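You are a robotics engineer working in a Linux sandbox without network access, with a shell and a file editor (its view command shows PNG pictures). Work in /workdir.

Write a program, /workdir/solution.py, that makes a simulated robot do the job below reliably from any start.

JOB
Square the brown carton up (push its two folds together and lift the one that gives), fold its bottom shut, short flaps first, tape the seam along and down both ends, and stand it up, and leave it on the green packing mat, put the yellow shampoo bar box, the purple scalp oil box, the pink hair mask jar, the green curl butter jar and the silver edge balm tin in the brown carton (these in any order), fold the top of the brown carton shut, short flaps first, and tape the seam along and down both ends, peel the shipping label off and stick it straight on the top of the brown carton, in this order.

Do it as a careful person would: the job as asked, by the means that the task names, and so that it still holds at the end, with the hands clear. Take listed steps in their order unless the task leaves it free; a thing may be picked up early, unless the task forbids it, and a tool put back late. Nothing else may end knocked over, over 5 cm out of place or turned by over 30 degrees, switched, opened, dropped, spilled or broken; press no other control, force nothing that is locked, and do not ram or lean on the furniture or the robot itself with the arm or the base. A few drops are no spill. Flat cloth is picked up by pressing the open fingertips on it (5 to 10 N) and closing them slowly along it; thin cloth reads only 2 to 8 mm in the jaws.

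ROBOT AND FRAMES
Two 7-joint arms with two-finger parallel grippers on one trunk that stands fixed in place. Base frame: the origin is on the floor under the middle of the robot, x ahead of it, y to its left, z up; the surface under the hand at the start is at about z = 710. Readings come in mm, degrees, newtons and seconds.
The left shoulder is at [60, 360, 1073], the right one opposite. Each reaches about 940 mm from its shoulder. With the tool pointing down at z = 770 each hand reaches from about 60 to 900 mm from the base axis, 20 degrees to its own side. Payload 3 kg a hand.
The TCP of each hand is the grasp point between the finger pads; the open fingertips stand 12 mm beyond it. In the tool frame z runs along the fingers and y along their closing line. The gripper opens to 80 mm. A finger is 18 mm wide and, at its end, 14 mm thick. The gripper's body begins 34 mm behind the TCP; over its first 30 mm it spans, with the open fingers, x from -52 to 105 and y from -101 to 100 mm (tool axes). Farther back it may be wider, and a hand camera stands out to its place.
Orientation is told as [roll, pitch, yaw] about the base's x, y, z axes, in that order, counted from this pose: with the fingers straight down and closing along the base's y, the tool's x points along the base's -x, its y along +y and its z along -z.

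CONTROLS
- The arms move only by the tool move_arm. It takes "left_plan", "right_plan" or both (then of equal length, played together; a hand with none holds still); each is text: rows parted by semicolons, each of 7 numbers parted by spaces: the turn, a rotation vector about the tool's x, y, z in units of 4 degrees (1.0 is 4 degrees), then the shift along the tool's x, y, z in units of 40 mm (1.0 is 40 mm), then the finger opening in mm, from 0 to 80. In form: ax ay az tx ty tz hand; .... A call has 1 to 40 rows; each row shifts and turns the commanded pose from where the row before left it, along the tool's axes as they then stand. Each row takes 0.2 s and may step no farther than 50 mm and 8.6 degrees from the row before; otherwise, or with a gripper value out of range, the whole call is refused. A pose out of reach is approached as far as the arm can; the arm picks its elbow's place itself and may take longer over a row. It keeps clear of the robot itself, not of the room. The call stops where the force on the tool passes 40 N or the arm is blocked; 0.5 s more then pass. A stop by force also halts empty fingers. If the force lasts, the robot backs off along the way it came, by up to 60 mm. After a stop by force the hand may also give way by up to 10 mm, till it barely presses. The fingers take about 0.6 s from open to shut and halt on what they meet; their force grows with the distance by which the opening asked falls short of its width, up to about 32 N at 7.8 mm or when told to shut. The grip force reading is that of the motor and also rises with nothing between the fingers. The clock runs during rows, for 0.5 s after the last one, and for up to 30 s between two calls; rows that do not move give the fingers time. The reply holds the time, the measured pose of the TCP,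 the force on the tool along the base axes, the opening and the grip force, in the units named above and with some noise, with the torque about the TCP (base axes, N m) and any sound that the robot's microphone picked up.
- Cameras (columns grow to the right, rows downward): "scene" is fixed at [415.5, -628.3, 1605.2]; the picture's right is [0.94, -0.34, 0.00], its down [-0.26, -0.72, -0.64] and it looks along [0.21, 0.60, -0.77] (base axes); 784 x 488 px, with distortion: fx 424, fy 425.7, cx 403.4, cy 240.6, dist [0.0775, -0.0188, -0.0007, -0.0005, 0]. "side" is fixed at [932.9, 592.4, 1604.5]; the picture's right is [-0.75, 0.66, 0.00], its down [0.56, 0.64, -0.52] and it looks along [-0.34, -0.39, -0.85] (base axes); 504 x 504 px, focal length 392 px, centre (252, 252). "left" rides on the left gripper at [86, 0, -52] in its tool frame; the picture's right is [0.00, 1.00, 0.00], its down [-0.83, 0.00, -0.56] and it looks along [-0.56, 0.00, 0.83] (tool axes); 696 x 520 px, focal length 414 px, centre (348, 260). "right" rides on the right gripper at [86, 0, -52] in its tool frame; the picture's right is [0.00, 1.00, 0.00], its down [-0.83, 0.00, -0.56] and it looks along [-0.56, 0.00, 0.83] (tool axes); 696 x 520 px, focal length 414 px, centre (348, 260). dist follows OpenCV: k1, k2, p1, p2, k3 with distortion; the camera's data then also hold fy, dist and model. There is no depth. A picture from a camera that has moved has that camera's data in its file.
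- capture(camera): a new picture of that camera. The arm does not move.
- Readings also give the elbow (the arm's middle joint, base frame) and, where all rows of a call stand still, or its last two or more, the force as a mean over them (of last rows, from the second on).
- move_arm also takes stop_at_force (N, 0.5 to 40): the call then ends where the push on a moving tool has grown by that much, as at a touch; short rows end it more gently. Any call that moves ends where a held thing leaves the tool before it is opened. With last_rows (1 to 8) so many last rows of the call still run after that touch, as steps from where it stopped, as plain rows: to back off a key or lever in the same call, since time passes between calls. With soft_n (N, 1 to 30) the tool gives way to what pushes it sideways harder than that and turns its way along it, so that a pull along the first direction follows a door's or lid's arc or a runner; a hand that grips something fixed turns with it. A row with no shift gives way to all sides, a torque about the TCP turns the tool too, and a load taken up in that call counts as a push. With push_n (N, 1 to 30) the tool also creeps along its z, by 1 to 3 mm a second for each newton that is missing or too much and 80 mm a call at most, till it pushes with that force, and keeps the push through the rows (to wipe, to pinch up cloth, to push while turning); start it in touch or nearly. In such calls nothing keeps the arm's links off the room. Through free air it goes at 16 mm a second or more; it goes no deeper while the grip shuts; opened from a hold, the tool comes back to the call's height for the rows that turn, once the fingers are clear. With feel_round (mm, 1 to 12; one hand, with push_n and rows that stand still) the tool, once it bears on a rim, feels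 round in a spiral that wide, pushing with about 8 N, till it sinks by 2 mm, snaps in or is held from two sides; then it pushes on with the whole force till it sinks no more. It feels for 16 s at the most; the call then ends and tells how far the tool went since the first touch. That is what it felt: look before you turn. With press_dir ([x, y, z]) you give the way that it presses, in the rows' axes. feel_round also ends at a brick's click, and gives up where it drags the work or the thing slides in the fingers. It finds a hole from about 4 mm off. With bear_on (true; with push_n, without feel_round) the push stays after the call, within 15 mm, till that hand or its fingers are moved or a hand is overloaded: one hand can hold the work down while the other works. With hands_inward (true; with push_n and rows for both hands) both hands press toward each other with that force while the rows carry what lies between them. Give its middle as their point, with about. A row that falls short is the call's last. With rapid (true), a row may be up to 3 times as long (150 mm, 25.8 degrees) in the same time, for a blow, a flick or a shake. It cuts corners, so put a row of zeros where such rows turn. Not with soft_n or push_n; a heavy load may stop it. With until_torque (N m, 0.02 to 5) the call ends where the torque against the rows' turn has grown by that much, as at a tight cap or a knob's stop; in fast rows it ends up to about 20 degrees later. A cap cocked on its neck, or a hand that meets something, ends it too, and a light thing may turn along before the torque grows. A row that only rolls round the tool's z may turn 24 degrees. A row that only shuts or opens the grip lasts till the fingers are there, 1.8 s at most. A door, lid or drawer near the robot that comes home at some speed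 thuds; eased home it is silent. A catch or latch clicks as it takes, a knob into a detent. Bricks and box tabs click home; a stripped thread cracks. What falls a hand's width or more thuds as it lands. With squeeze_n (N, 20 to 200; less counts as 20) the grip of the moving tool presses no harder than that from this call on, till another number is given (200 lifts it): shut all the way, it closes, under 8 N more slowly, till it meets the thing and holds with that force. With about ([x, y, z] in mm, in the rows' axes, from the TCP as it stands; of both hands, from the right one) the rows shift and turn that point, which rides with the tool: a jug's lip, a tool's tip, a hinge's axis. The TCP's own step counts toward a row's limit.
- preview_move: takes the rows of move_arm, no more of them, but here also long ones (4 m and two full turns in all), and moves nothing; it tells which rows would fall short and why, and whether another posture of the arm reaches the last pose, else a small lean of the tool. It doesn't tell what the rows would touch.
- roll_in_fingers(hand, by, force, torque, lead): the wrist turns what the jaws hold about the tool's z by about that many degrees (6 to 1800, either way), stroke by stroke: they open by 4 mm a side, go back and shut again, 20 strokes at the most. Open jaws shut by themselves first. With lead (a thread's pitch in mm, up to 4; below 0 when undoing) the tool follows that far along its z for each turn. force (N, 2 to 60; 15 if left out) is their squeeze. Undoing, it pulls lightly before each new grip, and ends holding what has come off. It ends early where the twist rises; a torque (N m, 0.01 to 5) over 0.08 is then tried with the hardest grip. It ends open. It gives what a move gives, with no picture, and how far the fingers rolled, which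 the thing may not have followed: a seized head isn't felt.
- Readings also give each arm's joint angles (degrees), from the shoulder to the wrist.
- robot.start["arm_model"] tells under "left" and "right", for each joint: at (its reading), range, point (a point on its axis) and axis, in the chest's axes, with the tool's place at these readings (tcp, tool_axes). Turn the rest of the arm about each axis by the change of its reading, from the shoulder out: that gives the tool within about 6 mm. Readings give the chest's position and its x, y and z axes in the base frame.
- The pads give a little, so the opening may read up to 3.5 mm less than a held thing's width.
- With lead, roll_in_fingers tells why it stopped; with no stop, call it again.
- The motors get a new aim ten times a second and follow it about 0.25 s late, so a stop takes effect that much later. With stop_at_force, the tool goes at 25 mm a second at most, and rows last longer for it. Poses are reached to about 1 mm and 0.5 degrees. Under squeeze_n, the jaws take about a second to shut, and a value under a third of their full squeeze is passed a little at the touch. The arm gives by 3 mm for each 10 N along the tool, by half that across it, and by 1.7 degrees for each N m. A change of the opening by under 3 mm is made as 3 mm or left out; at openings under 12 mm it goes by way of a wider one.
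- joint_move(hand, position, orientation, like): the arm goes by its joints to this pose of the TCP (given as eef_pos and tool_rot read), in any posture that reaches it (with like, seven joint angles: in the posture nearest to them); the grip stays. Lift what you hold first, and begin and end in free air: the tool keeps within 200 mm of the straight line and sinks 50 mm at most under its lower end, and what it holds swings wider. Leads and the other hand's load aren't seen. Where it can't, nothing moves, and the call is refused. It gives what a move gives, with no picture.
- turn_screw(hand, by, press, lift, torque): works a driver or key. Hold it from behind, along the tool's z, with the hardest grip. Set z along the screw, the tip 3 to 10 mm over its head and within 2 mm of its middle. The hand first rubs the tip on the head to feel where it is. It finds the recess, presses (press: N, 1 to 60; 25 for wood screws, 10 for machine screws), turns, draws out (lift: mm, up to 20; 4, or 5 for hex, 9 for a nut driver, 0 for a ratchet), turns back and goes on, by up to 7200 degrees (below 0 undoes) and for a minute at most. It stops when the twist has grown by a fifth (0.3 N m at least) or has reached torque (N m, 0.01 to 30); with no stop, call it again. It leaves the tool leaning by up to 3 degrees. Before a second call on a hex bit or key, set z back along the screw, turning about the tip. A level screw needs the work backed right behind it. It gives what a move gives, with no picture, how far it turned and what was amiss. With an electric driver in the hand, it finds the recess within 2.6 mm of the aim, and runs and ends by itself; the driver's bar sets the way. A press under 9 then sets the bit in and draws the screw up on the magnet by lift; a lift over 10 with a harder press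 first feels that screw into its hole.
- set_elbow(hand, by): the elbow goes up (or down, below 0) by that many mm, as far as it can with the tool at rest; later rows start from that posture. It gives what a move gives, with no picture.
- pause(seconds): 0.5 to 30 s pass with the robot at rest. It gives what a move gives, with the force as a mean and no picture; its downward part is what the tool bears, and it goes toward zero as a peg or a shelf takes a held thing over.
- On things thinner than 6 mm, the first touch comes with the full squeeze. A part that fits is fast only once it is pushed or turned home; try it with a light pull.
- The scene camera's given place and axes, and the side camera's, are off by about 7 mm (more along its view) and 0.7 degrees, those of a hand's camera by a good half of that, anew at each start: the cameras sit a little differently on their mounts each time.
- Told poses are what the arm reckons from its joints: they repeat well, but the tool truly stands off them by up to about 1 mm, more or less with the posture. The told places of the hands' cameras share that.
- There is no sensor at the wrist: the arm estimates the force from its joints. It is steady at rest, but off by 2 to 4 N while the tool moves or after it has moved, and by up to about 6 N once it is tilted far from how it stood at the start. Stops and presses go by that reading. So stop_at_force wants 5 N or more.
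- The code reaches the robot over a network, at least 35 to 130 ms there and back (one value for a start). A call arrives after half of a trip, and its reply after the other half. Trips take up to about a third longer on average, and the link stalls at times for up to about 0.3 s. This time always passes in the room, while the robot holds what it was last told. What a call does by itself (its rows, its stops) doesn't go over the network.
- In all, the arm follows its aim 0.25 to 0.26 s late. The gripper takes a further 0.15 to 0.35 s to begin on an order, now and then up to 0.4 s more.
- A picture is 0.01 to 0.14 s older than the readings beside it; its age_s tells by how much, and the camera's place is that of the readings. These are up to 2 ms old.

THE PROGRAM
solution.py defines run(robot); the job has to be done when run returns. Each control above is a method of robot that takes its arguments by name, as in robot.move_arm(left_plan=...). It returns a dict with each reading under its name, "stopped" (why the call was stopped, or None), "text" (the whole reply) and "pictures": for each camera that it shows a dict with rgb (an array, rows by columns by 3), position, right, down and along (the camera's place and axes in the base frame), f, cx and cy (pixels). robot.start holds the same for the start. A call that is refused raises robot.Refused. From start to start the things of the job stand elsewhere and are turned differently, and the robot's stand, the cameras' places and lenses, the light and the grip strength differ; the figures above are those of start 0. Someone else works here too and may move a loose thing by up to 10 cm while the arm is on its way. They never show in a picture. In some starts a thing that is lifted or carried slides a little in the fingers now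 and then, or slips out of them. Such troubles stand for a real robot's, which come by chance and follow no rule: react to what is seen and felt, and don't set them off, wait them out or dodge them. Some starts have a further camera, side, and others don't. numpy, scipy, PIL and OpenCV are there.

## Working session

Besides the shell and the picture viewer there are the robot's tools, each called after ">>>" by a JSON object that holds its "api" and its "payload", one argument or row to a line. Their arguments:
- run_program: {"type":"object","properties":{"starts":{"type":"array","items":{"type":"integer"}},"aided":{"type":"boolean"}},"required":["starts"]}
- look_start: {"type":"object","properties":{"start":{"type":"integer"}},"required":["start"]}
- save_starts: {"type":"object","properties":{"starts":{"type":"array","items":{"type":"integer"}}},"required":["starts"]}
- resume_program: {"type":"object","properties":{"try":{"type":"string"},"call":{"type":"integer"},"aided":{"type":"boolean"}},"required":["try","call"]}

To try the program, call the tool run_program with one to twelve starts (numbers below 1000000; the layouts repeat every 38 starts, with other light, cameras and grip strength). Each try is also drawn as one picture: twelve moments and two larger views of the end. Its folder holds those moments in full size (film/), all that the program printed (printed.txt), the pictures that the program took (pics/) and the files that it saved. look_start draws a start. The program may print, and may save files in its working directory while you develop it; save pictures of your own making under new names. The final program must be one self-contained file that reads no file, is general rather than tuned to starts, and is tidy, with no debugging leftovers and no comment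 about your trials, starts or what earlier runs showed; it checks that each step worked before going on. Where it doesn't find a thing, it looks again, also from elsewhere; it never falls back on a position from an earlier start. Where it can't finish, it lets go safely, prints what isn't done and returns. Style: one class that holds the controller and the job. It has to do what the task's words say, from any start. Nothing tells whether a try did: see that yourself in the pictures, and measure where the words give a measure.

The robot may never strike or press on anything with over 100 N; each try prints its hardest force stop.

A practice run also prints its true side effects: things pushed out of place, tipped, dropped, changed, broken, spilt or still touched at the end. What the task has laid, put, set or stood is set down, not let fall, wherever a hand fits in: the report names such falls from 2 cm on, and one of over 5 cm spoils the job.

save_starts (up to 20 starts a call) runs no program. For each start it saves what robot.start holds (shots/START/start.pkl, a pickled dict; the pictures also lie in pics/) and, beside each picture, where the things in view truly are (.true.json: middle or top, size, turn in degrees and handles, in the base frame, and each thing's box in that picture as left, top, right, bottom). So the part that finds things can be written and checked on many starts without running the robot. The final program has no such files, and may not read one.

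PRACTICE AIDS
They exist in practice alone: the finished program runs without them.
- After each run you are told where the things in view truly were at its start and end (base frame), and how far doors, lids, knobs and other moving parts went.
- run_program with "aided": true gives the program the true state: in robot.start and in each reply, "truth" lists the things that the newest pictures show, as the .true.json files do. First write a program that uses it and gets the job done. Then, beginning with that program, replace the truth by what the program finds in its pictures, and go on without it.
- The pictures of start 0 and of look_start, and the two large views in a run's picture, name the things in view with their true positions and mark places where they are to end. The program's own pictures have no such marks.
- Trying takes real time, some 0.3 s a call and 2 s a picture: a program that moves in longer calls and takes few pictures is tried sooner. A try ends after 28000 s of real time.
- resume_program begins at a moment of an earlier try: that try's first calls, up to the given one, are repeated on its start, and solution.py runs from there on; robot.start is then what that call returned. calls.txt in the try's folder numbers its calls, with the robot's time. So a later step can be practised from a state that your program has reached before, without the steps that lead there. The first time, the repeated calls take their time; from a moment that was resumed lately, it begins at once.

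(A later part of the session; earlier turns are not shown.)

View /workdir/start0/pics/000_scene.png

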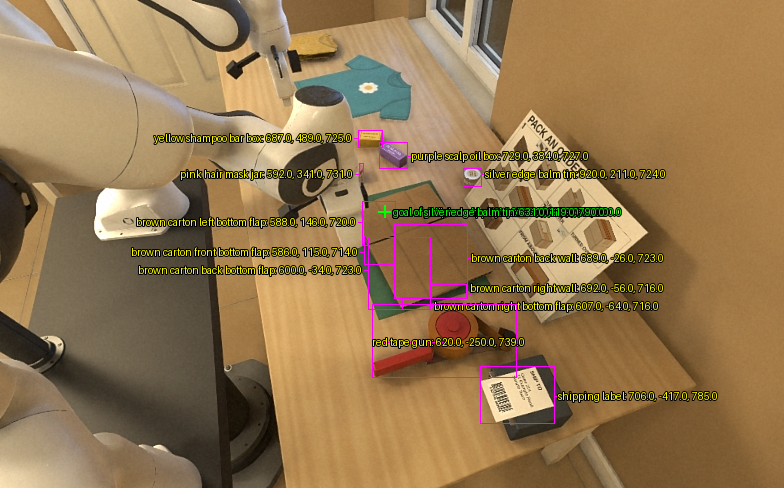

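```bash
cd /workdir; for f in e5 e7 e8 e18 e21 e23; do echo "#### $f"; cat dev/$f.py; done
```

```text
#### e5
def run(robot):
    b = B(robot)
    def frame():
        c = b.thing('brown carton')
        return pose([c['centre'][0], c['centre'][1], 712], rz(c['yaw'] + 90))
    def tip(C, y, z, tilt, yaw, side):
        # lower inner edge of the finger tips at y, z
        Rm = rx(-side * tilt) @ rz(yaw) @ DOWN
        half = 9 if yaw else 14
        inner = rx(-side * tilt) @ [0, -side * half, -12]
        return C @ pose(np.array([0, y, z]) - inner, Rm)
    C = frame()
    b.go(right=tip(C, -265, 200, 0, 90, -1), gr=40, quiet=True)
    b.go(left=tip(C, 115, 200, 0, -90, 1), gl=40, quiet=True)
    for name, tl, zl, tr, zr, lift, yl, yr in (('vert', 0, 0.7, 0, 2, 8, -90, 90), ('long walls', 0, 0.7, -8, 2, 8, -90, 90), ('edge', -10, 3.5, -10, 8.7, 8, -90, 90),
                                              ('back', 0, 0.7, 0, 2, 8, 0, 0)):
        C = frame(); g = 40 if yl else 0
        if not yl:
            b.go(left=tip(C, 115, 120, tl, -90, 1), right=tip(C, -262, 120, tr, 90, -1), quiet=True)
            b.go(left=tip(C, 115, 120, tl, yl, 1), right=tip(C, -262, 120, tr, yr, -1), quiet=True)
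        b.go(left=tip(C, 112, 30, tl, yl, 1), right=tip(C, -262, 30, tr, yr, -1), gl=g, gr=g, quiet=True)
        b.go(left=tip(C, 107, zl, tl, yl, 1), right=tip(C, -257, zr, tr, yr, -1), step=10, quiet=True)
        print(name)
        for k, (d, h) in enumerate(((1.5, 0), (3, lift), (5, lift), (7, lift), (9, lift), (9, lift + 10))):
            b.go(left=tip(C, 105 - d, zl, tl, yl, 1), right=tip(C, -255 + d, zr + h, tr, yr, -1), step=4, quiet=True)
            c = b.thing('brown carton')
            print('  ', d, h, 'theta', b.theta(), c['centre'], c['tilt'], b.r['left_force'], b.r['right_force'], b.r['left_eef_pos'], b.r['right_eef_pos'])
            if b.r['stopped']: break
        if b.theta() > 4: break
        b.go(left=tip(C, 108, zl, tl, yl, 1), right=tip(C, -258, zr, tr, yr, -1), step=10, quiet=True)
    b.snap('right', 'r1'); b.snap('left', 'l1'); b.tr()
#### e7
def run(robot):
    b = B(robot); b.grip = {'left': 40, 'right': 40}
    def tip(C, y, z, tilt, yaw, side, up=0):
        Rm = rx(-side * tilt) @ rz(yaw) @ DOWN
        inner = rx(-side * tilt) @ [0, -side * 9, -12 + up]
        return C @ pose(np.array([0, y, z]) - inner, Rm)
    C = pose([675, 122, 712], rz(5))
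    b.cmd = {'left': tip(C, 96, 0.7, 0, -90, 1), 'right': tip(C, -246, 20, 0, 90, -1)}
    def rep(n):
        c = b.thing('brown carton')
        print('  ', n, 'theta', b.theta(), c and c['centre'], c and c['tilt'], b.r['left_force'], b.r['right_force'], b.r['left_eef_pos'], b.r['right_eef_pos'])
    def at(th, psi, d, lam, rho=0):
        p = np.radians(psi); a = np.radians(th - psi)
        A = np.array([-105 + 3.5 * np.sin(p) * 0, 3.5])
        D = A + 210 * np.array([np.cos(p), np.sin(p)]); Bp = A + 150 * np.array([-np.cos(a), np.sin(a)])
        e = 3.5 * np.sin(min(np.radians(th), np.pi / 2)) - d
        b.go(left=tip(C, D[0] + e, D[1], lam, -90, 1, 3 + min(psi, 4)), right=tip(C, Bp[0] - e, Bp[1], rho, 90, -1, 7), step=8, quiet=True)
        rep((th, psi, d))
    for a in ((14, 0, 5, 0), (22, 0, 2, 0), (32, 0, 1, 0), (45, 6, 1, 5), (60, 15, 1, 10), (75, 25, 0, 15), (90, 35, 0, 20), (100, 40, 0, 24), (110, 45, 0, 28), (120, 50, 0, 32)):
        at(*a)
    b.snap('scene', 'c0'); b.snap('side', 's0')
    for a in ((110, 45, 0, 32), (100, 35, 0, 32), (95, 25, 0, 32), (90, 15, 0, 34), (85, 8, 0, 34), (80, 4, -5, 30), (78, 4, -15, 30)):
        at(*a)
    b.snap('right', 'r1'); b.snap('left', 'l1'); b.snap('scene', 'c1'); b.snap('side', 's1'); b.tr()
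#### e8
def run(robot):
    b = B(robot); b.grip = {'left': 40, 'right': 40}
    def tip(C, y, z, tilt, yaw, side, up=0):
        Rm = rx(-side * tilt) @ rz(yaw) @ DOWN
        inner = rx(-side * tilt) @ [0, -side * 9, -12 + up]
        return C @ pose(np.array([0, y, z]) - inner, Rm)
    C = pose([675, 122, 712], rz(5))
    def rep(n):
        c = b.thing('brown carton')
        print('  ', n, 'theta', b.theta(), c and c['centre'], c and c['tilt'], b.r['left_force'], b.r['right_force'], b.r['left_eef_pos'], b.r['right_eef_pos'])
    def at(th, psi, d, lam, rho=0):
        p = np.radians(psi); a = np.radians(th - psi)
        A = np.array([-105 + 3.5 * np.sin(p) * 0, 3.5])
        D = A + 210 * np.array([np.cos(p), np.sin(p)]); Bp = A + 150 * np.array([-np.cos(a), np.sin(a)])
        e = 3.5 * np.sin(min(np.radians(th), np.pi / 2)) - d
        b.go(left=tip(C, D[0] + e, D[1], lam, -90, 1, 3 + min(psi, 4)), right=tip(C, Bp[0] - e, Bp[1], rho, 90, -1, 7), step=10, quiet=True)
        rep((th, psi, d))
    at(130, 55, 0, 36, 10); at(134, 57, 0, 38, 14)
    b.r = robot.pause(seconds=3); rep('wait')
    for a in ((125, 50, -1, 36, 5), (115, 42, -1, 34), (108, 34, -1, 34), (102, 26, -1, 34), (97, 18, -1, 34), (93, 11, -1, 34), (90, 6, -2, 34)):
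        at(*a)
    b.go(left=pose([0, 10, 0], np.eye(3)) @ b.cmd['left'], quiet=True); rep('l')
    for k in range(3):
        b.go(right=pose([0, -22, -2], np.eye(3)) @ b.cmd['right'], quiet=True, step=8); rep('r')
    b.r = robot.pause(seconds=5); rep('wait')
    b.snap('scene', 'c1'); b.tr()
#### e18
class X(Base, Dbg):
    def sync(b, h):
        b.aim[h] = b.tool(h)
    def jmove(b, h, T, like):
        R = T[:3, :3] @ DOWN[:3, :3]
        b.now = b.robot.joint_move(hand=h, position=[float(v) for v in T[:3, 3]], orientation=[float(v) for v in Rotation.from_matrix(R).as_euler('xyz', degrees=True)], like=like)
        b.aim[h] = b.tool(h)

def run(robot):
    b = X(robot)
    b.move(shift(0, 40, 200) @ b.aim['left'], shift(0, -20, 80) @ b.aim['right'])
    b.move(shift(520, 200, 1020) @ rz(-90) @ DOWN, shift(520, -330, 1000) @ DOWN, jaws={'left': 40}); b.st('clear', q=True)
    K = shift(676, 112, 790.5) @ rz(5) @ shift(0, -4, 0)
    g = shift(-108, -4, 76.7) @ rz(20) @ ry(-90) @ rz(-90) @ DOWN
    b.move(K @ shift(-50, 0, 80) @ g); b.st('pitched', ['left'], q=True)
    b.move(K @ shift(-50, 0, 0) @ g); b.st('before', ['left'], q=True)
    b.snap('left', 'l0')
    b.move(K @ g, step=20); b.st('at', ['left'], q=True)
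    b.move(jaws={'left': 0}, rest=4); b.st('shut', ['left']); b.tr()
    end = shift(640, 40, 0)
    for a, z in ((0, 90), (15, 125), (30, 150), (45, 158), (60, 160), (75, 152), (90, 135)):
        c = blend(K, end, a / 90); c[2, 3] = 712 + z
        b.move(c @ ry(a) @ g, step=20, swing=5); b.st('a%d' % a, ['left'], q=True)
        if a in (0, 45, 90): b.tr()
    for k in range(6):
        b.move(shift(0, 0, -2.5) @ b.aim['left']); b.st('down', ['left'])
        if b.force('left')[2] > 4 and k > 1: break
    b.tr()
    b.move(jaws={'left': 40}, rest=3)
    b.move(shift(0, 0, 80) @ b.aim['left']); b.snap('scene', 'c0'); b.tr()
    print([t for t in b.now['truth'] if t['name'] in ('brown carton', 'brown carton back wall')])
#### e21
class X(Base, Dbg): pass
def run(robot):
    b = X(robot)
    b.jaws = {'left': 80, 'right': 80}
    C = shift(641, 42, 889) @ rz(90)
    b.move(*[shift(0, 0, 90) @ b.aim[h] for h in HANDS], jaws={'left': 30, 'right': 30})
    def pinch(C, z=62): return C @ shift(55, -77.5, z) @ rz(180) @ DOWN, C @ shift(-55, 77.5, z) @ DOWN
    b.move(*pinch(C, 130)); b.st('over', q=True)
    b.move(*pinch(C), step=25); b.move(jaws={'left': 0, 'right': 0}); b.st('pinched'); b.fl()
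    path = [shift(641 - 21 * t, 42, 889) @ rz(90 + 90 * t) for t in np.linspace(0, 1, 13)[1:]]
    b.move([pinch(c)[0] for c in path], [pinch(c)[1] for c in path]); b.st('turned', q=True); b.fl()
    C = path[-1]
    b.move(jaws={'left': 30, 'right': 30}); b.move(*pinch(C, 130)); b.snap('side', 's0'); b.fl()
    def push(side, a, r=48, gap=0, tilt=25):
        d = 3.5 + gap + 9 * abs(cosd(a + tilt))
        v = 75 - r * sind(a) + d * cosd(a); z = r * cosd(a) + d * sind(a)
        return C @ rz(0 if side > 0 else 180) @ shift(0, v, z) @ rx(-tilt) @ shift(0, 0, 12) @ rz(-90) @ DOWN
    b.move(*[shift(0, 0, 70) @ push(s, 0, gap=20) for s in (-1, 1)], jaws={'left': 80, 'right': 80}); b.st('above', q=True)
    b.move(*[push(s, 0, gap=15) for s in (-1, 1)])
    def arc(angles, **k):
        b.move([push(-1, a, **k) for a in angles], [push(1, a, **k) for a in angles], step=12); b.st('a%d' % angles[-1]); b.fl()
    arc([0, 10]); arc([20, 30]); arc([45, 60]); arc([75, 85]); arc([92]); b.snap('side', 's1'); arc([98]); arc([104])
    b.now = robot.pause(seconds=4); b.st('held'); b.fl()
    arc([90, 75, 60, 45, 35]); b.snap('side', 's2')
#### e23
class X(Base, Dbg): pass
def run(robot):
    b = X(robot)
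    b.jaws = {'left': 80, 'right': 80}
    C = shift(641, 42, 889) @ rz(-2.6)
    def spush(side, a, r=42, gap=0):
        u = 105 - r * sind(a) + (3.5 + gap) * cosd(a); z = r * cosd(a) + (3.5 + gap) * sind(a)
        corner = 54 if a < 85 else 42
        return C @ shift(0, side * u, z) @ rx(-side * 5) @ shift(0, side * corner, 12) @ DOWN
    def sarc(angles, **k):
        b.move([spush(1, a, **k) for a in angles], [spush(-1, a, **k) for a in angles], step=12); b.st('a%d' % angles[-1]); b.fl()
    sarc([50, 70, 84, 90, 100, 110, 120]); b.now = robot.pause(seconds=5); sarc([100, 84, 70, 50, 30])
    b.move(*[shift(0, 0, 90) @ b.aim[h] for h in HANDS], jaws={'left': 30, 'right': 30})
    C = b.trueC(90)
    def pinch(C, z=62): return C @ shift(55, -77.5, z) @ rz(180) @ DOWN, C @ shift(-55, 77.5, z) @ DOWN
    b.move(*pinch(C, 130))
    b.move(*pinch(C), step=25); b.move(jaws={'left': 0, 'right': 0}); b.st('pinched'); b.fl()
    path = [blend(C, shift(620, 42, 889) @ rz(180), t) for t in np.linspace(0, 1, 13)[1:]]
    b.move([pinch(c)[0] for c in path], [pinch(c)[1] for c in path]); b.st('turned'); b.fl()
    b.move(jaws={'left': 30, 'right': 30}); b.move(*pinch(path[-1], 130)); C = b.trueC(180)
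    def push(side, a, gap=0, tilt=25, u=35):
        r = 62 - a / 8
        d = 3.5 + gap + 9 * abs(cosd(a + tilt))
        v = 75 - r * sind(a) + d * cosd(a); z = r * cosd(a) + d * sind(a)
        return C @ rz(0 if side > 0 else 180) @ shift(-u, v, z) @ rx(-tilt) @ shift(0, 0, 12) @ rz(-90) @ DOWN
    def hold(z): return C @ rz(180) @ shift(0, 33, z) @ rx(-12) @ shift(0, 0, 12) @ rz(-90) @ DOWN
    b.move(hold(110), shift(0, 0, 70) @ push(1, 0, gap=20), jaws={'left': 80, 'right': 80}); b.st('above')
    b.move(hold(50), push(1, 0, gap=15)); b.move(hold(-13), step=12); b.st('shorts'); b.fl()
    def arc(side, angles, **k):
        h = HANDS[side > 0]
        ok = b.move(**{h: [push(side, a, **k) for a in angles]}, step=12); b.st('a%d' % angles[-1]); b.fl()
        assert ok or not b.now['stopped']
    arc(1, [0, 10]); arc(1, [20, 30]); arc(1, [45, 60]); arc(1, [75, 85]); arc(1, [92]); b.snap('side', 's1'); arc(1, [98])
    b.move([hold(30), hold(110), shift(0, 0, 70) @ push(-1, 0, gap=20), push(-1, 0, gap=15)]); b.st('left out'); b.fl()
    arc(-1, [0, 10]); arc(-1, [20, 30]); arc(-1, [45, 60]); arc(-1, [75, 85]); arc(-1, [92]); arc(-1, [98]); b.snap('side', 's2')
    b.now = robot.pause(seconds=4); b.st('held'); b.fl()
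    b.move(*[[push(s, a) for a in (90, 75, 60, 45)] + [shift(0, 0, 60) @ push(s, 40)] for s in (-1, 1)], step=15); b.snap('side', 's3'); b.fl()
```

```bash
cd /workdir; for f in e24 e26 e27 e28 e29 e30 e31 e32; do echo "#### $f"; cat dev/$f.py; done; cat dev/aik.py; cat dev/ortho.py dev/mont.py
```

```text
#### e24
class X(Base, Dbg): pass
def run(robot):
    b = X(robot)
    b.jaws = {'left': 80, 'right': 80}
    G = shift(620, -250, 739)
    grip = shift(-42, -17, 0) @ DOWN
    roller = shift(142, -52, 0)
    C = shift(619.5, 54.5, 889) @ rz(180)
    def roof(z): return C @ shift(80, 0, z + 12) @ rz(180) @ DOWN
    b.move(None, G @ shift(0, 0, 230) @ grip, jaws={'right': 44})
    b.move(roof(90), G @ shift(0, 0, 100) @ grip, jaws={'left': 36})
    b.move(roof(60), G @ grip)
    b.move(jaws={'right': 0}, rest=4); b.st('shut', ['right'])
    for z in (30, 15, 4, -2):
        b.move(roof(z), step=12); b.st('roof %d' % z, ['left']); b.fl()
    UP = np.eye(4); UP[:3, :3] = np.array([[0, 0, -1], [-1, 0, 0], [0, 1, 0]]).T
    def gun(u, z, lean):
        return C @ shift(u, 0, z) @ UP @ rz(lean) @ inv(roller) @ grip
    b.move(right=G @ shift(0, 0, 200) @ grip, step=25)
    b.move(right=shift(0, -220, 0) @ gun(-150, -30, 0), step=25); b.st('up', q=True)
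    b.move(right=gun(-150, -55, 0), step=25); b.st('near', q=True); b.snap('side', 's0'); b.snap('scene', 'c0')
    for u in (-126, -121, -118, -115):
        b.move(right=gun(u, -55, 0), step=8, rest=2); b.st('u %d' % u); b.fl()
    b.snap('side', 's1')
    for z in (-40, -20, 0):
        b.move(right=gun(-115, z, 0), step=6); b.st('z %d' % z); b.fl()
    b.snap('side', 's2'); b.snap('right', 'r2')
    print([t for t in b.now['truth'] if 'tape' in t['name']])
#### e26
class X(Base, Dbg): pass
def run(robot):
    b = X(robot)
    b.jaws = {'left': 36, 'right': 0}
    grip = shift(-42, -17, 0) @ DOWN
    roller = shift(142, -52, 0)
    C = shift(619, 55, 889) @ rz(180)
    def roof(z, tilt=25): return C @ shift(89, 0, z) @ ry(tilt) @ shift(-9, 0, 12) @ rz(180) @ DOWN
    b.aim['left'] = shift(619.5, 54.5, 889) @ rz(180) @ shift(80, 0, 10) @ rz(180) @ DOWN
    b.move(roof(-7), step=12, swing=5); b.st('roof', ['left'], q=True)
    UP = np.eye(4); UP[:3, :3] = np.array([[0, 0, -1], [-1, 0, 0], [0, 1, 0]]).T
    def gun(u, z, lean):
        return C @ shift(u, 0, z) @ UP @ rz(lean) @ inv(roller) @ grip
    def go(u, z, lean=0, step=8):
        b.move(right=gun(u, z, lean), step=step, rest=2); b.st('u %d z %d' % (u, z), ['right']); print('    M', b.now['right_moment'], b.now['left_force'])
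    go(-126, -60); go(-115, -60); go(-115, -52); go(-112, -52); go(-112, -44); go(-109, -44); go(-109, -36); go(-106, -36); go(-106, -20); go(-106, 0); go(-106, 13)
    go(-96, 13); go(-90, 11); go(-70, 11); go(-50, 10); go(-30, 9); go(0, 9); b.fl(); b.tr()
    b.snap('side', 's3')
    for z in (0, 6, 14, 40):
        b.move(roof(z), step=8); b.st('lift %d' % z); b.fl()
    b.move(b.eye([560, 200, 1020], [650, 55, 880], -70)); b.snap('left', 'l3'); b.fl()
    print([t for t in b.now['truth'] if 'tape' in t['name']])
#### e27
class X(Base, Dbg): pass
def run(robot):
    b = X(robot)
    b.jaws = {'left': 80, 'right': 0}
    grip = shift(-42, -17, 0) @ DOWN
    roller = shift(142, -52, 0)
    C = shift(619, 56, 889) @ rz(180)
    UP = np.eye(4); UP[:3, :3] = np.array([[0, 0, -1], [-1, 0, 0], [0, 1, 0]]).T
    def gun(u, z, lean):
        return C @ shift(u, 0, z) @ UP @ rz(lean) @ inv(roller) @ grip
    b.aim['right'] = gun(0, 9, 0)
    def go(u, z, lean=0, step=8):
        b.move(right=gun(u, z, lean), step=step, swing=3, rest=2); b.st('u %d z %d l %d' % (u, z, lean), ['right']); print('    M', b.now['right_moment'], b.now['left_force'])
    def hold(z, out=0): return C @ rz(180) @ shift(35, 20 + out, z) @ rx(-25) @ shift(0, -9, 12) @ rz(-90) @ DOWN
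    b.move(hold(60, 120), jaws={'left': 80})
    go(30, 9.5, 10); go(60, 9.5, 22); go(90, 9.5, 35)
    b.move([hold(40), hold(10)]); b.move(hold(-6), step=10); b.st('hold', q=True); b.snap('side', 's0')
    go(104, 9, 45); go(110, 6, 50); go(113, 0, 55); go(113, -10, 55); go(112, -30, 55); go(112, -50, 55); go(112, -68, 55); b.fl()
    b.snap('scene', 'c0'); b.snap('side', 's1')
    for l in (48, 43, 40, 37, 34, 30): go(112, -68, l)
    b.snap('scene', 'c1')
    for u in (120, 130, 150, 190): go(u, -68, 30)
    b.snap('scene', 'c2'); b.tr()
#### e28
class X(Base, Dbg): pass
def run(robot):
    b = X(robot)
    b.jaws = {'left': 80, 'right': 0}
    grip = shift(-42, -17, 0) @ DOWN
    roller = shift(142, -52, 0)
    C = shift(619, 56, 889) @ rz(180)
    UP = np.eye(4); UP[:3, :3] = np.array([[0, 0, -1], [-1, 0, 0], [0, 1, 0]]).T
    def gun(u, z, lean):
        return C @ shift(u, 0, z) @ UP @ rz(lean) @ inv(roller) @ grip
    b.aim['right'] = gun(90, 9.5, 35)
    def go(u, z, lean=0, step=8):
        b.move(right=gun(u, z, lean), step=step, swing=3, rest=2); b.st('u %d z %d l %d' % (u, z, lean), ['right']); print('    M', b.now['right_moment'], b.now['left_force'])
        assert b.now['right_opening'] < 26
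    go(104, 9.5, 42); go(114, 8, 46); go(121, 2, 50); go(122, -10, 52); go(116, -12, 52); go(113, -14, 52); go(113, -30, 52); go(113, -50, 52); go(113, -68, 52); b.fl(); b.tr()
    b.snap('side', 's1')
    for l in (47, 43, 40, 37, 34, 30): go(113, -68, l)
    b.tr()
    for u in (120, 130, 150, 190): go(u, -68, 30)
    b.move(shift(0, 0, 60) @ b.aim['left']); b.move(b.eye([470, 230, 930], [500, 55, 840], -90)); b.snap('left', 'l2'); b.tr()
#### e29
class X(Base, Dbg): pass
def run(robot):
    b = X(robot)
    b.jaws = {'left': 80, 'right': 0}
    grip = shift(-42, -17, 0) @ DOWN
    roller = shift(142, -52, 0)
    C = shift(619, 56, 889) @ rz(180)
    UP = np.eye(4); UP[:3, :3] = np.array([[0, 0, -1], [-1, 0, 0], [0, 1, 0]]).T
    def gun(u, z, lean):
        return C @ shift(u, 0, z) @ UP @ rz(lean) @ inv(roller) @ grip
    b.aim['right'] = gun(113, -50, 52)
    def go(u, z, lean=0, step=8):
        b.move(right=gun(u, z, lean), step=step, swing=3, rest=2); b.st('u %d z %d l %d' % (u, z, lean), ['right']); print('    M', b.now['right_moment'], b.now['left_force'])
        assert b.now['right_opening'] < 26
    for u, l in ((113, 47), (113, 42), (114, 37), (116, 32), (118, 26), (120, 20), (122, 12), (123, 5)): go(u, -50, l)
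    b.tr()
    for u in (130, 150, 190): go(u, -50, 5)
    b.move(shift(0, 0, 60) @ b.aim['left']); b.move(b.eye([470, 230, 930], [500, 55, 840], -90)); b.snap('left', 'l2'); b.tr()
#### e30
class X(Base, Dbg): pass
def run(robot):
    b = X(robot)
    b.jaws = {'left': 80, 'right': 0}
    grip = shift(-42, -17, 0) @ DOWN
    G = shift(620, -250, 739)
    b.move(shift(560, 300, 1020) @ rz(-90) @ DOWN, shift(0, -200, 30) @ b.aim['right'], step=25)
    b.move(None, G @ shift(-40, 0, 190) @ grip, step=25); b.move(None, G @ shift(0, 0, 20) @ grip, step=25); b.snap('side', 's0'); b.tr()
    b.move(None, G @ shift(0, 0, -4) @ grip, step=5, stop_at_force=5); b.st('down', ['right'])
    b.move(jaws={'right': 44}); b.move(None, G @ shift(0, 0, 230) @ grip)
    C = b.trueC(0) @ shift(0, 0, -51); b.tr()
    def side(s, gap, a=0, up=0, w=0):
        return C @ shift(0, 0, up) @ ry(a) @ rz(0 if s > 0 else 180) @ shift(0, 78.5 + gap, w) @ rx(-90) @ shift(0, 0, 12) @ rz(90) @ DOWN
    b.move(*[side(s, 60, up=100) for s in (1, -1)], jaws={'left': 70, 'right': 70}); b.st('out', q=True)
    b.move(*[side(s, 12) for s in (1, -1)], step=25); b.st('near', q=True); b.snap('side', 's1')
    for g in (0, -3, -6):
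        b.move(*[side(s, g) for s in (1, -1)], step=6, rest=2); b.st('gap %d' % g); b.fl()
    for up in (10, 25, 45):
        b.move(*[side(s, -6, up=up) for s in (1, -1)], step=6, rest=2); b.st('up %d' % up); b.fl()
    b.snap('side', 's2')
#### e31
class X(Base, Dbg): pass
def run(robot):
    b = X(robot)
    b.jaws = {'left': 80, 'right': 44}
    C = shift(626, 58.5, 838) @ rz(1)
    def side(s, gap, a=0, up=0, w=0, tilt=60):
        return C @ shift(0, 0, up) @ ry(a) @ rz(0 if s > 0 else 180) @ shift(0, 78.5 + gap + 9 * abs(cosd(tilt)), w) @ rx(-tilt) @ shift(0, 0, 12) @ rz(-90) @ DOWN
    b.move(*[side(s, 60, up=100, tilt=30) for s in (1, -1)], jaws={'left': 70, 'right': 70}); b.st('out', q=True)
    b.move(*[side(s, 12) for s in (1, -1)], step=25); b.st('near', q=True); b.snap('side', 's1')
    for g in (0, -3, -6):
        b.move(*[side(s, g) for s in (1, -1)], step=6, rest=2); b.st('gap %d' % g); b.fl()
    for up in (10, 25, 45):
        b.move(*[side(s, -6, up=up) for s in (1, -1)], step=6, rest=2); b.st('up %d' % up); b.fl()
    b.snap('side', 's2')
#### e32
class X(Base, Dbg): pass
def run(robot):
    b = X(robot)
    b.jaws = {'left': 70, 'right': 70}
    C = shift(626, 58.5, 838) @ rz(1)
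    def side(s, gap, up=0, x=0, tilt=60):
        return C @ shift(x, 0, up) @ rz(0 if s > 0 else 180) @ shift(0, 78.5 + gap + 9 * abs(cosd(tilt)), 0) @ rx(-tilt) @ shift(0, 0, 12) @ rz(-90) @ DOWN
    def go(name, gap, step=6, **k):
        b.move(*[side(s, gap, **k) for s in (1, -1)], step=step, rest=2); b.st(name); print('     ', b.thing('brown carton')['centre'])
    go('press', -6); go('down', -6, up=-15); go('side', -6, up=-15, x=15); go('fast up', -6, up=15, x=15, step=45)
    go('off', 5); go('hard', -14); go('up', -14, up=15); go('down', -14, up=-10)
    go('off', 5); b.move(jaws={'left': 0, 'right': 0}); go('shut press', -6); go('up', -6, up=15); go('down', -6, up=-10)
import numpy as np
LO={'left':np.array([-164,-99,-164,6,-164,-33,-209.]),'right':np.array([-164,-99,-164,6,-164,-33,-119.])}
HI={'left':np.array([164,99,164,174,164,179,119.]),'right':np.array([164,99,164,174,164,179,209.])}
SH={'left':np.array([60,360,1073.2]),'right':np.array([60,-360,1073.2])}
def dot(a,b): return (a*b).sum(-1)
def ang(a,b,n): return np.degrees(np.arctan2(dot(np.cross(a,b),n),dot(a,b)))
def aik(h,T,step=3,lo7=None):
    q7=np.arange(LO[h][6],HI[h][6],step); c,s=np.cos(np.radians(q7))[:,None],np.sin(np.radians(q7))[:,None]
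    x,y,z=T[:3,0],T[:3,1],T[:3,2]
    e=-c*x-s*y; a6=-s*x+c*y
    W=T[:3,3]-207*z-88*e; d=SH[h]-W; L=np.linalg.norm(d,axis=1); d=d/L[:,None]
    A,B=326.6,392.8
    with np.errstate(invalid='ignore'):
        gam=np.arccos((B*B+L*L-A*A)/(2*B*L))+np.arctan2(82.5,384)
        q4=np.pi-np.arccos((A*A+B*B-L*L)/(2*A*B))+np.arctan2(82.5,384)+np.arctan2(82.5,316)
        p,r=-d@z,-dot(d,e); base=np.arctan2(r,p); off=np.arccos(np.cos(gam)/np.hypot(p,r))
    out=[]
    for sg in (1,-1):
        q6=(base+sg*off+np.pi/2)%(2*np.pi)-np.pi/2
        f=np.cos(q6)[:,None]*z+np.sin(q6)[:,None]*e
        a4=np.cross(f,d); a4/=np.linalg.norm(a4,axis=1)[:,None]
        q5=ang(a4,a6,-f)
        u=np.cos(q4)[:,None]*f-np.sin(q4)[:,None]*np.cross(a4,f)
        for s2 in (1,-1):
            q2=s2*np.arccos(u[:,2]); q1=-np.arctan2(s2*u[:,1],s2*u[:,0])
            a2=np.c_[np.sin(q1),np.cos(q1),0*q1]
            out.append(np.c_[np.degrees(q1),np.degrees(q2),ang(a2,a4,-u),np.degrees(q4),q5,np.degrees(q6),q7])
    Q=np.vstack(out); Q=Q[~np.isnan(Q).any(1)]
    lo=LO[h].copy(); lo[3]=27
    m=np.minimum(Q-lo,HI[h]-Q).min(1)
    return Q[m>0],m[m>0]
def best(h,path,jump=30,ok=None):
    """max-min joint margin over continuous branches; returns margin, q list"""
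    prev=None; hist=[]
    for T in path:
        Q,m=aik(h,T)
        k=(np.abs(Q[:,0])<100)&(np.abs(Q[:,2])<110) if len(Q) else np.zeros(0,bool)
        if ok is not None and len(Q): k&=ok(Q)
        Q,m=Q[k],m[k]
        if not len(Q): return -1-len(hist),None
        if prev is None: sc=m; arg=None
        else:
            D=np.abs(Q[:,None]-prev[0][None]); D[:,:,[0,2]]*=0.6; D=D.max(2)
            S=np.where(D<jump,np.minimum(prev[1][None],m[:,None])-D*1e-3+1e-3*(prev[1][None]+m[:,None]),-99)
            arg=S.argmax(1); sc=S.max(1)
            if sc.max()<-5: return -1-len(hist),None
        prev=(Q,sc); hist.append((Q,arg))
    i=prev[1].argmax(); val=prev[1][i]; qs=[]
    for Q,arg in hist[::-1]:
        qs.append(Q[i]); i=arg[i] if arg is not None else 0
    return val,np.array(qs[::-1])
def rd(h,q): return q*np.array([-1,1,-1,1,-1,1,-1]) if h=='right' else q
import pickle, numpy as np, cv2, json
def load(f):
    if f.endswith('.pkl'): return pickle.load(open(f,'rb'))['pic']
    p=json.load(open(f[:-4]+'.json')); p['rgb']=cv2.imread(f)[:,:,::-1].copy(); return p
def proj(p,P):
    d=np.asarray(P,float)-p['position']
    z=d@np.asarray(p['along']); x=d@np.asarray(p['right'])/z; y=d@np.asarray(p['down'])/z
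    if 'dist' in p:
        k1,k2,p1,p2,k3=p['dist']; r2=x*x+y*y; k=1+k1*r2+k2*r2**2+k3*r2**3
        x,y=x*k+2*p1*x*y+p2*(r2+2*x*x), y*k+p1*(r2+2*y*y)+2*p2*x*y
    return np.stack([p['cx']+p['f']*x,p['cy']+p.get('fy',p['f'])*y],-1)
def ortho(p,o,U,V,ur,vr,s,grid=20):
    u=np.arange(ur[0],ur[1],1/s); v=np.arange(vr[1],vr[0],-1/s)
    uu,vv=np.meshgrid(u,v)
    P=np.asarray(o,float)+uu[...,None]*np.asarray(U,float)+vv[...,None]*np.asarray(V,float)
    q=(proj(p,P)-0.5).astype(np.float32)
    im=cv2.remap(np.asarray(p['rgb'])[:,:,::-1].copy(),q[...,0],q[...,1],cv2.INTER_CUBIC)
    im=np.clip(255*(im/255.)**0.7,0,255).astype(np.uint8)
    if grid:
        ov=im.copy()
        for a in range(int(np.ceil(ur[0]/grid))*grid,int(ur[1]),grid):
            c=int(round((a-ur[0])*s)); cv2.line(ov,(c,0),(c,im.shape[0]),(255,255,0),1); 
        for a in range(int(np.ceil(vr[0]/grid))*grid,int(vr[1]),grid):
            r=int(round((vr[1]-a)*s)); cv2.line(ov,(0,r),(im.shape[1],r),(255,255,0),1)
        im=cv2.addWeighted(im,0.7,ov,0.3,0)
        for a in range(int(np.ceil(ur[0]/grid))*grid,int(ur[1]),grid):
            cv2.putText(im,str(a),(int((a-ur[0])*s)+2,12),0,0.38,(255,255,255),1)
        for a in range(int(np.ceil(vr[0]/grid))*grid,int(vr[1]),grid):
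            cv2.putText(im,str(a),(2,int((vr[1]-a)*s)-2),0,0.38,(255,255,255),1)
    return im
import sys
from PIL import Image, ImageDraw
# usage: mont.py out cols scale rot files...
out,cols,scale,rot=sys.argv[1],int(sys.argv[2]),float(sys.argv[3]),int(sys.argv[4])
ims=[]
for f in sys.argv[5:]:
    im=Image.open(f).convert('RGB')
    if rot: im=im.rotate(rot,expand=True)
    im=im.resize((int(im.width*scale),int(im.height*scale)),Image.LANCZOS)
    ImageDraw.Draw(im).text((4,4),f.split('/')[-1],fill=(0,255,255))
    ims.append(im)
w=max(i.width for i in ims);h=max(i.height for i in ims)
W=Image.new('RGB',(w*cols,h*((len(ims)+cols-1)//cols)))
for i,im in enumerate(ims): W.paste(im,((i%cols)*w,(i//cols)*h))
W.save(out)
```

```bash
cd /workdir; for f in e9 e10 e11 e12 e16 e17; do echo "#### $f"; cat dev/$f.py | cut -c1-220; done; for r in 037 038 039; do echo "### $r"; cut -c1-260 runs/${r}_start0/printed.txt | tail -24; done
```

```text
#### e9
def run(robot):
    b = B(robot); b.grip = {'left': 40, 'right': 40}
    C = pose([676, 112, 712], rz(5))
    def sh(h, d): return pose(d, np.eye(3)) @ b.cmd[h]
    b.go(left=sh('left', [0, 40, 60]), right=sh('right', [0, -20, 60]), quiet=True)
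    b.go(left=sh('left', [0, 0, 160]), right=sh('right', [-100, 0, 30]), quiet=True)
    b.go(left=C @ pose([0, 85, 230], rz(-90) @ DOWN), right=C @ pose([-150, -50, 230], DOWN), gl=60, gr=0)
    b.go(left=C @ pose([0, 85, 180], rz(-90) @ DOWN))
    b.go(left=C @ pose([0, 85, 166.5], rz(-90) @ DOWN), step=5); b.tr()
    def tipat(a, r, tilt, off=0):
        t = np.radians(a)
        p = np.array([-51, -50, 153.5]) + r * np.array([-np.cos(t), 0, -np.sin(t)]) + (3.5 + off) * np.array([-np.sin(t), 0, np.cos(t)])
        R = ry(-tilt) @ DOWN
        return C @ pose(p - R @ [-9, 0, 12], R)
    b.go(right=tipat(0, 35, 0, 30))
    b.snap('right', 'r0')
    for amax in (45, 90, 110, 135):
        for a in range(15, amax + 1, 15) if amax == 45 else list(range(45, amax - 4, 15)) + [amax]:
            b.go(right=tipat(a, 35, np.clip(a * 0.4 - 6, 0, 48)), step=6, quiet=True)
            f = b.thing('brown carton back bottom flap')
            print(a, f and f['now'], b.theta(), b.r['right_force'], b.r['left_force'], b.r['right_eef_pos'])
            if b.r['stopped']: return
        for a in list(range(amax - 25, 0, -25)) + [0]:
            b.go(right=tipat(a, 35, np.clip(a * 0.4 - 6, 0, 48), 2), step=10, quiet=True)
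            f = b.thing('brown carton back bottom flap')
            print('   back', a, f and f['now'])
        b.snap('right', 'r%d' % amax); b.tr()
    b.snap('scene', 'c1'); b.tr()
#### e10
class X(Base, Dbg): pass
def run(robot):
    b = X(robot)
    C = shift(676, 112, 712) @ rz(5)
    b.move(shift(0, 40, 60) @ b.aim['left'], shift(0, -20, 60) @ b.aim['right'])
    G = shift(620, -250, 739)
    grip = shift(-42, -17, 0) @ DOWN
    b.move(shift(0, 0, 160) @ b.aim['left'], G @ shift(0, 0, 130) @ grip, jaws={'left': 70, 'right': 44})
    b.move(C @ shift(0, -60, 200) @ rx(-20) @ rz(-90) @ DOWN, G @ grip); b.st('at handle')
    b.move(right=G @ grip, rest=3); b.st('still')
    b.move(jaws={'right': 0}, rest=4); b.st('shut'); print(b.now['right_grasp_force'], b.now['right_moment'])
    b.move(right=G @ shift(0, 0, 50) @ grip, step=15, rest=4); b.st('lift'); print(b.now['right_moment']); b.tr()
    b.snap('right', 'r0'); b.tr()
    b.move(C @ shift(0, -60, 157 + 14.3 - 7) @ rx(-20) @ rz(-90) @ DOWN, step=10); b.st('hold')
    roller = shift(142, -52, 0)
    def gun(x, gap, phi):
        return C @ shift(x, -108.5 - 12 - gap, 78) @ rz(90 - phi) @ inv(roller) @ grip
    b.move(right=[shift(-100, 0, 0) @ b.aim['right'], gun(-45, 30, 10)], step=25); b.st('near', q=True); b.tr()
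    b.snap('scene', 'c0')
    for gap in (8, 4, 2, 0, -2, -4, -6, -8, -10):
        b.move(right=gun(-45, gap, 10), step=10); b.st('gap %d' % gap, ['right']); print(b.now['right_moment'])
    b.tr(); b.snap('scene', 'c1')
    for x in (-30, -10, 10, 30):
        b.move(right=gun(x, -10, 10), step=5); b.st('x %d' % x, ['right']); print(b.now['right_moment']); b.tr()
    b.snap('scene', 'c2')
    for gap in (0, 15, 40):
        b.move(right=gun(30 + gap, gap, 10), step=5); b.st('away %d' % gap, ['right']); print(b.now['right_moment']); b.tr()
    b.snap('scene', 'c3'); b.snap('right', 'r3'); b.snap('side', 's3')
    print([t for t in b.now['truth'] if 'tape' in t['name']])
#### e11
class X(Base, Dbg): pass
def run(robot):
    b = X(robot)
    G = shift(620, -250, 739)
    grip = shift(-42, -17, 0) @ DOWN
    roller = shift(142, -52, 0)
    b.move(right=G @ shift(0, 0, 130) @ grip, jaws={'right': 44})
    b.move(right=G @ grip)
    b.move(jaws={'right': 0}, rest=4); b.st('shut', ['right'])
    b.move(right=G @ shift(-60, 0, 200) @ grip, step=25)
    UP = np.eye(4); UP[:3, :3] = np.array([[0, 0, -1], [1, 0, 0], [0, -1, 0]]).T
    Y = -20
    def gun(x, gap, phi):
        return shift(x, Y, 719 + 12 + gap) @ UP @ rz(-phi) @ inv(roller) @ grip
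    b.move(b.eye([660, 170, 800], [660, Y, 740], -90), gun(700, 60, -20), step=25); b.st('near', q=True); b.tr()
    b.snap('left', 'l0')
    b.move(right=gun(700, 10, -20), step=15)
    for gap in (4, 2, 0, -2, -4, -6):
        b.move(right=gun(700, gap, -20), step=10, rest=2); b.st('gap %d' % gap, ['right']); print(b.now['right_moment'])
    b.tr(); b.snap('left', 'l1')
    for x in (690, 670, 650, 620):
        b.move(right=gun(x, -6, -20), step=5); b.st('x %d' % x, ['right']); print(b.now['right_moment']); b.tr()
    b.snap('left', 'l2')
    for gap in (0, 15, 40):
        b.move(right=gun(620 - gap, gap, -20), step=5); b.st('away %d' % gap, ['right']); print(b.now['right_moment']); b.tr()
    b.snap('left', 'l3'); b.snap('side', 's3')
    print([t for t in b.now['truth'] if 'tape' in t['name']])
#### e12
class X(Base, Dbg): pass
def run(robot):
    b = X(robot); b.jaws['right'] = 0
    grip = shift(-42, -17, 0) @ DOWN
    roller = shift(142, -52, 0)
    UP = np.eye(4); UP[:3, :3] = np.array([[0, 0, -1], [1, 0, 0], [0, -1, 0]]).T
    Y = -20
    def gun(x, gap, phi):
        return shift(x, Y, 719 + 12 + gap) @ UP @ rz(-phi) @ inv(roller) @ grip
    for k, (phi, x0, x1) in enumerate(((-50, 720, 660), (10, 720, 660), (36, 700, 640), (-20, 640, 710))):
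        b.move(right=gun(x0, 20, phi), step=25)
        b.move(right=gun(x0, -4, phi), step=8, rest=3); b.st('press %d' % phi, ['right']); print(b.now['right_moment'])
        b.move(right=gun(x1, -4, phi), step=6); b.st('drag', ['right']); print(b.now['right_moment'])
        b.move(right=gun(x1 - 15, 20, phi), step=6); b.st('up', ['right']); print(b.now['right_moment']); b.tr()
        b.snap('left', 'l%d' % k)
#### e16
class X(Base, Dbg): pass
def run(robot):
    b = X(robot)
    top = 721.5
    def L(x, y, gap, tilt=0, roll=0, op=60):
        return shift(x, y, top + gap + 12 * cosd(tilt) * cosd(roll) + 9 * sind(abs(tilt)) + (op / 2 + 12) * sind(abs(roll))) @ rx(-tilt) @ rz(90) @ rx(roll) @ DOWN
    b.move(L(675, 130, 100), shift(675, -100, 850) @ rx(20) @ rz(90) @ DOWN, jaws={'left': 60, 'right': 80})
    b.move(right=shift(680, -100, top + 17) @ rx(20) @ rz(90) @ DOWN); b.move(right=shift(680, -100, top + 4) @ rx(20) @ rz(90) @ DOWN, step=4); b.st('hold', ['right'])
    for tilt, roll, op in ((0, 0, 60), (15, 0, 60), (25, 0, 60), (35, 0, 60), (0, 15, 60), (0, 25, 60)):
        f = lambda y, g: L(675, y, g, tilt, roll, op) if not tilt else L(675, y, g, tilt, roll, op)
        b.move(f(190, 15)); b.move(f(190, -3), step=5, rest=3); a = b.force('left')
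        b.move(f(200, -3), step=4); c = b.force('left')
        b.move(f(180, -3), step=4); d = b.force('left')
        print(tilt, roll, a, c, d, 'mu %.2f' % ((d[1] - c[1]) / (c[2] + d[2])), b.thing('brown carton')['centre'], b.now['stopped'])
        b.move(f(180, 15))
#### e17
class X(Base, Dbg): pass
def run(robot):
    b = X(robot); b.jaws = {'left': 50, 'right': 50}
    K = shift(674, 111, 712 + 78.5) @ rz(7) @ shift(0, -4, 0)
    def hand(side, gap):
        return shift(0, side * (108.5 + 15 + gap), 0) @ rx(-side * 55) @ rz(-90 * side) @ DOWN
    b.move(shift(0, 20, 140) @ b.aim['left'], K @ hand(-1, 25))
    top = lambda x, g: K @ shift(x, 0, 78.5 + 12 + g) @ rz(-90) @ DOWN
    b.move(top(0, 20)); b.move(top(0, -3), step=5); b.st('press top', ['left']); b.tr()
    b.move(top(-12, -3), step=5); b.st('drag top', ['left']); b.tr()
    K = K @ shift(-10, 0, 0)
    for x, g in ((0, 0), (0, -3), (12, -3), (-12, -3), (0, 20)):
        b.move(right=K @ shift(x, 0, 20) @ hand(-1, g), step=5); b.st('right %d %d' % (x, g)); b.tr()
    b.move(top(0, 50)); b.move(K @ shift(0, 0, 130) @ hand(1, 40), jaws={'left': 0, 'right': 0}); b.move(K @ hand(1, 20), K @ hand(-1, 20))
    for x, z, g in ((0, 0, -3), (0, 10, -3), (10, 10, -3)):
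        b.move(*[K @ shift(x, 0, z) @ hand(s, g) for s in (1, -1)], step=5); b.st('shut x%d z%d' % (x, z)); b.tr()
### 037
   T  C[624.0, -18.0, 838.0] y1.0 t90 G[620.0, -250.0, 761.0] y0.0 t2 bbf=90.3 bw=92.5 ftf=0.6 lbf=90.0 lw=87.5 rbf=90.0
down t278 R [ 578 -267 739] e[0. 0. 0.] F[-1.  0.3 -5.1] op21.8 stopped in row 5 (right hand): the force on the tool changed by as much as was asked; the commanded pose now lies on the row's line, as far along as the tool got
   C [626.   58.5 838. ] 1.0 87.5
   T  C[624.0, -18.0, 838.0] y1.0 t90 G[620.0, -250.0, 739.0] y0.0 t0 bbf=90.3 bw=92.5 fbf=90.3 lbf=90.0 lw=87.5 rbf=90.0
out t289 L [609 229 958] e[0. 0. 0.] F[1.2 2.4 0. ] op70.0 q[ 96 -99 -108 139 -54  4 -209] | R [ 619 -123 943] e[0. 0. 0.] F[-0.5 -0.3 -0.4] op70.0 q[-24 36 33 110 62 71 33] left hand out of reach, approached as far as the arm can: row 19 (row 19: joint 2, 7 a
near t290 L [609 229 956] e[0. 0. 0.] F[0.9 2.8 0.4] op70.0 q[ 97 -98 -108 139 -54  4 -209] | R [ 621 -109 926] e[0. 0. 0.] F[ 0.2 1.7 -0.2] op70.0 q[-23 39 33 110 65 69 32] left hand out of reach, approached as far as the arm can: row 1 (row 1: joint 2, 7 at 
gap 0 t291 L [609 226 955] e[0. 0. 0.] F[1.2 2.2 0.9] op70.0 | R [ 621 -106 922] e[0. 0. 0.] F[-2.5 0.6 -0.3] op70.0 left hand out of reach, approached as far as the arm can: row 1 (row 1: joint 2, 7 at its end (1 is at the shoulder); short by 3.0 mm and 1.0 d
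   F  ([624.0, -18.0, 838.0], 1.0, 90) bbf=90 fbf=90 lbf=90 rbf=90 rw=88
gap -3 t292 L [608 224 954] e[0. 0. 0.] F[1.4 2.9 1. ] op70.0 | R [ 621 -103 919] e[0. 0. 0.] F[-1.3 0.2 0.7] op70.0 left hand out of reach, approached as far as the arm can: row 1 (row 1: joint 2, 7 at its end (1 is at the shoulder); short by 4.0 mm and 1.0 d
   F  ([624.0, -18.0, 838.0], 1.0, 90) bbf=90 fbf=90 lbf=90 rbf=90 rw=88
gap -6 t292 L [609 221 952] e[0. 0. 0.] F[1.1 3.6 0.1] op70.0 | R [ 622 -100 915] e[0. 0. 0.] F[-1.7 -1. -2. ] op70.0 left hand out of reach, approached as far as the arm can: row 1 (row 1: joint 2, 7 at its end (1 is at the shoulder); short by 4.0 mm and 1.0 
   F  ([624.0, -18.0, 838.0], 1.0, 90) bbf=90 fbf=90 lbf=90 rbf=90 rw=88
up 10 t293 L [608 219 951] e[0. 0. 0.] F[1.2 3. 0.7] op70.0 | R [622 -96 912] e[0. 0. 0.] F[-1.8 -2.4 0.3] op70.0 left hand out of reach, approached as far as the arm can: row 1 (row 1: joint 2, 7 at its end (1 is at the shoulder); short by 4.0 mm and 2.0 degr
   F  ([624.0, -18.0, 838.0], 1.0, 90) bbf=90 fbf=90 lbf=90 rbf=90 rw=88
up 25 t294 L [608 217 950] e[0. 0. 0.] F[0.6 1.4 0.6] op70.0 | R [622 -92 910] e[0. 0. 0.] F[-1.4 -1.3 0.6] op70.0 left hand out of reach, approached as far as the arm can: row 1 (row 1: joint 2, 7 at its end (1 is at the shoulder); short by 4.0 mm and 2.0 deg
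   F  ([624.0, -18.0, 838.0], 1.0, 90) bbf=90 fbf=90 lbf=90 rbf=90 rw=88
up 45 t295 L [608 213 949] e[0. 0. 0.] F[0.7 2.7 1.2] op70.0 | R [622 -89 909] e[0. 0. 0.] F[-0.4 -0.6 0.1] op70.0 left hand out of reach, approached as far as the arm can: row 1 (row 1: joint 2, 7 at its end (1 is at the shoulder); short by 4.0 mm and 2.0 deg
   F  ([624.0, -18.0, 838.0], 1.0, 90) bbf=90 fbf=90 lbf=90 rbf=90 rw=88
### 038
out t285 L [623 212 948] e[-0.2 0.9 -0.1] F[0.6 2. 0.7] op70.0 q[-46 24 57 124 15 38 -93] | R [630 -94 948] e[ 1. -0.7 -0.2] F[-0.7 -0.3 -1.6] op70.0 q[-22 26 45 117 17 36 -86] 
near t287 L [624 165 844] e[-0.1 1.3 0.1] F[ 1.6 2.5 -0.3] op70.0 q[ -51  59  61 121  24  28 -116] | R [630 -48 844] e[ 2.1 -0.8 -0.4] F[-1.  0.3 -0.1] op70.0 q[ -34  61  59 114  30  22 -115] 
gap 0 t289 L [624 153 844] e[-0.3 0.8 0.1] F[2.8 2.9 0.5] op70.0 | R [629 -36 844] e[ 1.6 -1. -0.4] F[ 0.1 -0.4 -1.2] op70.0 
   F  ([624.0, -18.0, 838.0], 1.0, 90) bbf=90 fbf=90 lbf=90 rbf=90 rw=88
gap -3 t290 L [624 152 844] e[-0.  3.4 0.1] F[1.7 6.9 0.4] op70.0 | R [630 -34 844] e[ 1.9 -2.4 -0.2] F[ 0.4 -3.5 0.3] op70.0 
   F  ([624.0, -18.0, 838.0], 1.0, 90) bbf=90 fbf=90 lbf=90 rbf=90 rw=88
gap -6 t291 L [625 152 844] e[0.8 6.3 0.2] F[ 1.5 12.4 0.1] op70.0 | R [630 -34 844] e[ 3. -4.9 -0.4] F[ 0. -9.  0.8] op70.0 
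   F  ([624.0, -18.0, 838.0], 1.0, 90) bbf=90 fbf=90 lbf=90 rbf=90 rw=88
up 10 t293 L [626 152 854] e[ 1.  5.9 -0.3] F[ 1.3 10.9 -0.8] op70.0 | R [630 -34 853] e[ 2.8 -5.6 -1. ] F[-1.5 -9.4 -2.7] op70.0 
   F  ([624.0, -18.0, 838.0], 1.0, 90) bbf=90 fbf=90 lbf=90 rbf=90 rw=88
up 25 t294 L [625 152 868] e[ 0.2 6. -0.5] F[ 2.5 10.1 -1. ] op70.0 | R [631 -34 868] e[ 3.6 -5. -0.5] F[-1.3 -9.5 0.1] op70.0 
   F  ([624.0, -18.0, 838.0], 1.0, 90) bbf=90 fbf=90 lbf=90 rbf=90 rw=88
up 45 t296 L [625 152 888] e[ 0.6 5.8 -0.7] F[ 1.2 9.2 -1.1] op70.0 | R [630 -34 888] e[ 2.6 -4.9 -0.8] F[-0.3 -7.2 -1.5] op70.0 
   F  ([624.0, -18.0, 839.0], 1.0, 90) bbf=90 fbf=90 lbf=90 rbf=90 rw=88
### 039
press t289 L [626 152 844] e[1. 5.6 0.2] F[ 1.4 12.7 0.4] op70.0 | R [630 -34 843] e[ 2.3 -5.6 -0.9] F[ 0.8 -11.6 -0.6] op70.0 
      [624.0, -19.0, 838.0]
down t291 L [626 151 830] e[1.3 5.3 0.5] F[ 1.6 12.3 1.5] op70.0 | R [629 -35 828] e[ 1.7 -6.1 -0.9] F[ 0.3 -10.1  0.5] op70.0 
      [624.0, -19.0, 838.0]
side t292 L [641 152 830] e[1.2 5.6 0.5] F[ 0.7 12.4 1. ] op70.0 | R [644 -34 829] e[ 1.8 -5.7 -0.3] F[ -1.3 -10.8 -0.3] op70.0 
      [624.0, -19.0, 838.0]
fast up t294 L [641 152 859] e[ 1.1 5.6 -0.3] F[ 1.7 11.6 -0.3] op70.0 | R [645 -34 858] e[ 2.4 -5.8 -0.8] F[ -1.3 -12.4  0.4] op70.0 
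      [624.0, -19.0, 838.0]
off t295 L [624 157 844] e[-0.1 -0.3 0. ] F[2.1 2.4 1.1] op70.0 | R [627 -40 844] e[-0.6 -0.1 -0.4] F[0.1 0. 0. ] op70.0 
      [624.0, -19.0, 838.0]
hard t297 L [627 151 845] e[ 2.8 13.3 0.7] F[ 1.4 25.8 0.3] op70.0 | R [632 -34 843] e[ 4.1 -13.3 -0.6] F[ 0.5 -25.2 -1. ] op70.0 
      [625.0, -19.0, 838.0]
up t299 L [628 152 860] e[ 3. 13.6 0.5] F[ 1.4 26.5 -0.2] op70.0 | R [632 -34 858] e[ 4.5 -13.3 -0.6] F[ -0.7 -25.2 -0.5] op70.0 
      [625.0, -19.0, 838.0]
down t301 L [628 152 834] e[ 2.9 13.7 0.5] F[ 0.9 27.  0.7] op70.0 | R [631 -34 833] e[ 4. -13.2 -0.6] F[ -0.7 -24.6 -1.3] op70.0 
      [625.0, -18.0, 838.0]
off t303 L [624 157 845] e[-0.6 -0.1 0.7] F[ 1.8 1.5 -0.7] op70.0 | R [627 -40 844] e[-0.5 -0.2 -0.2] F[-1.2 0. -0.7] op70.0 
      [625.0, -19.0, 838.0]
shut press t306 L [626 151 845] e[1.4 5.1 0.7] F[ 0.5 13.4 -0.2] op0.0 | R [630 -35 844] e[ 2. -6.1 -0.2] F[-0.8 -9.6 -0.1] op0.0 
      [625.0, -19.0, 838.0]
up t307 L [626 152 860] e[1.6 5.7 0.9] F[ 0.5 13.2 -0.5] op0.0 | R [630 -35 859] e[ 2.1 -6.1 -0.2] F[ 0.1 -10.8  0.3] op0.0 
      [625.0, -19.0, 838.0]
down t309 L [625 151 835] e[0.9 5.3 1.2] F[ 1.7 14.1 0.7] op0.0 | R [629 -35 834] e[ 1.6 -5.9 -0.4] F[ 0.2 -10.8  0.8] op0.0 
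      [625.0, -19.0, 838.0]
```

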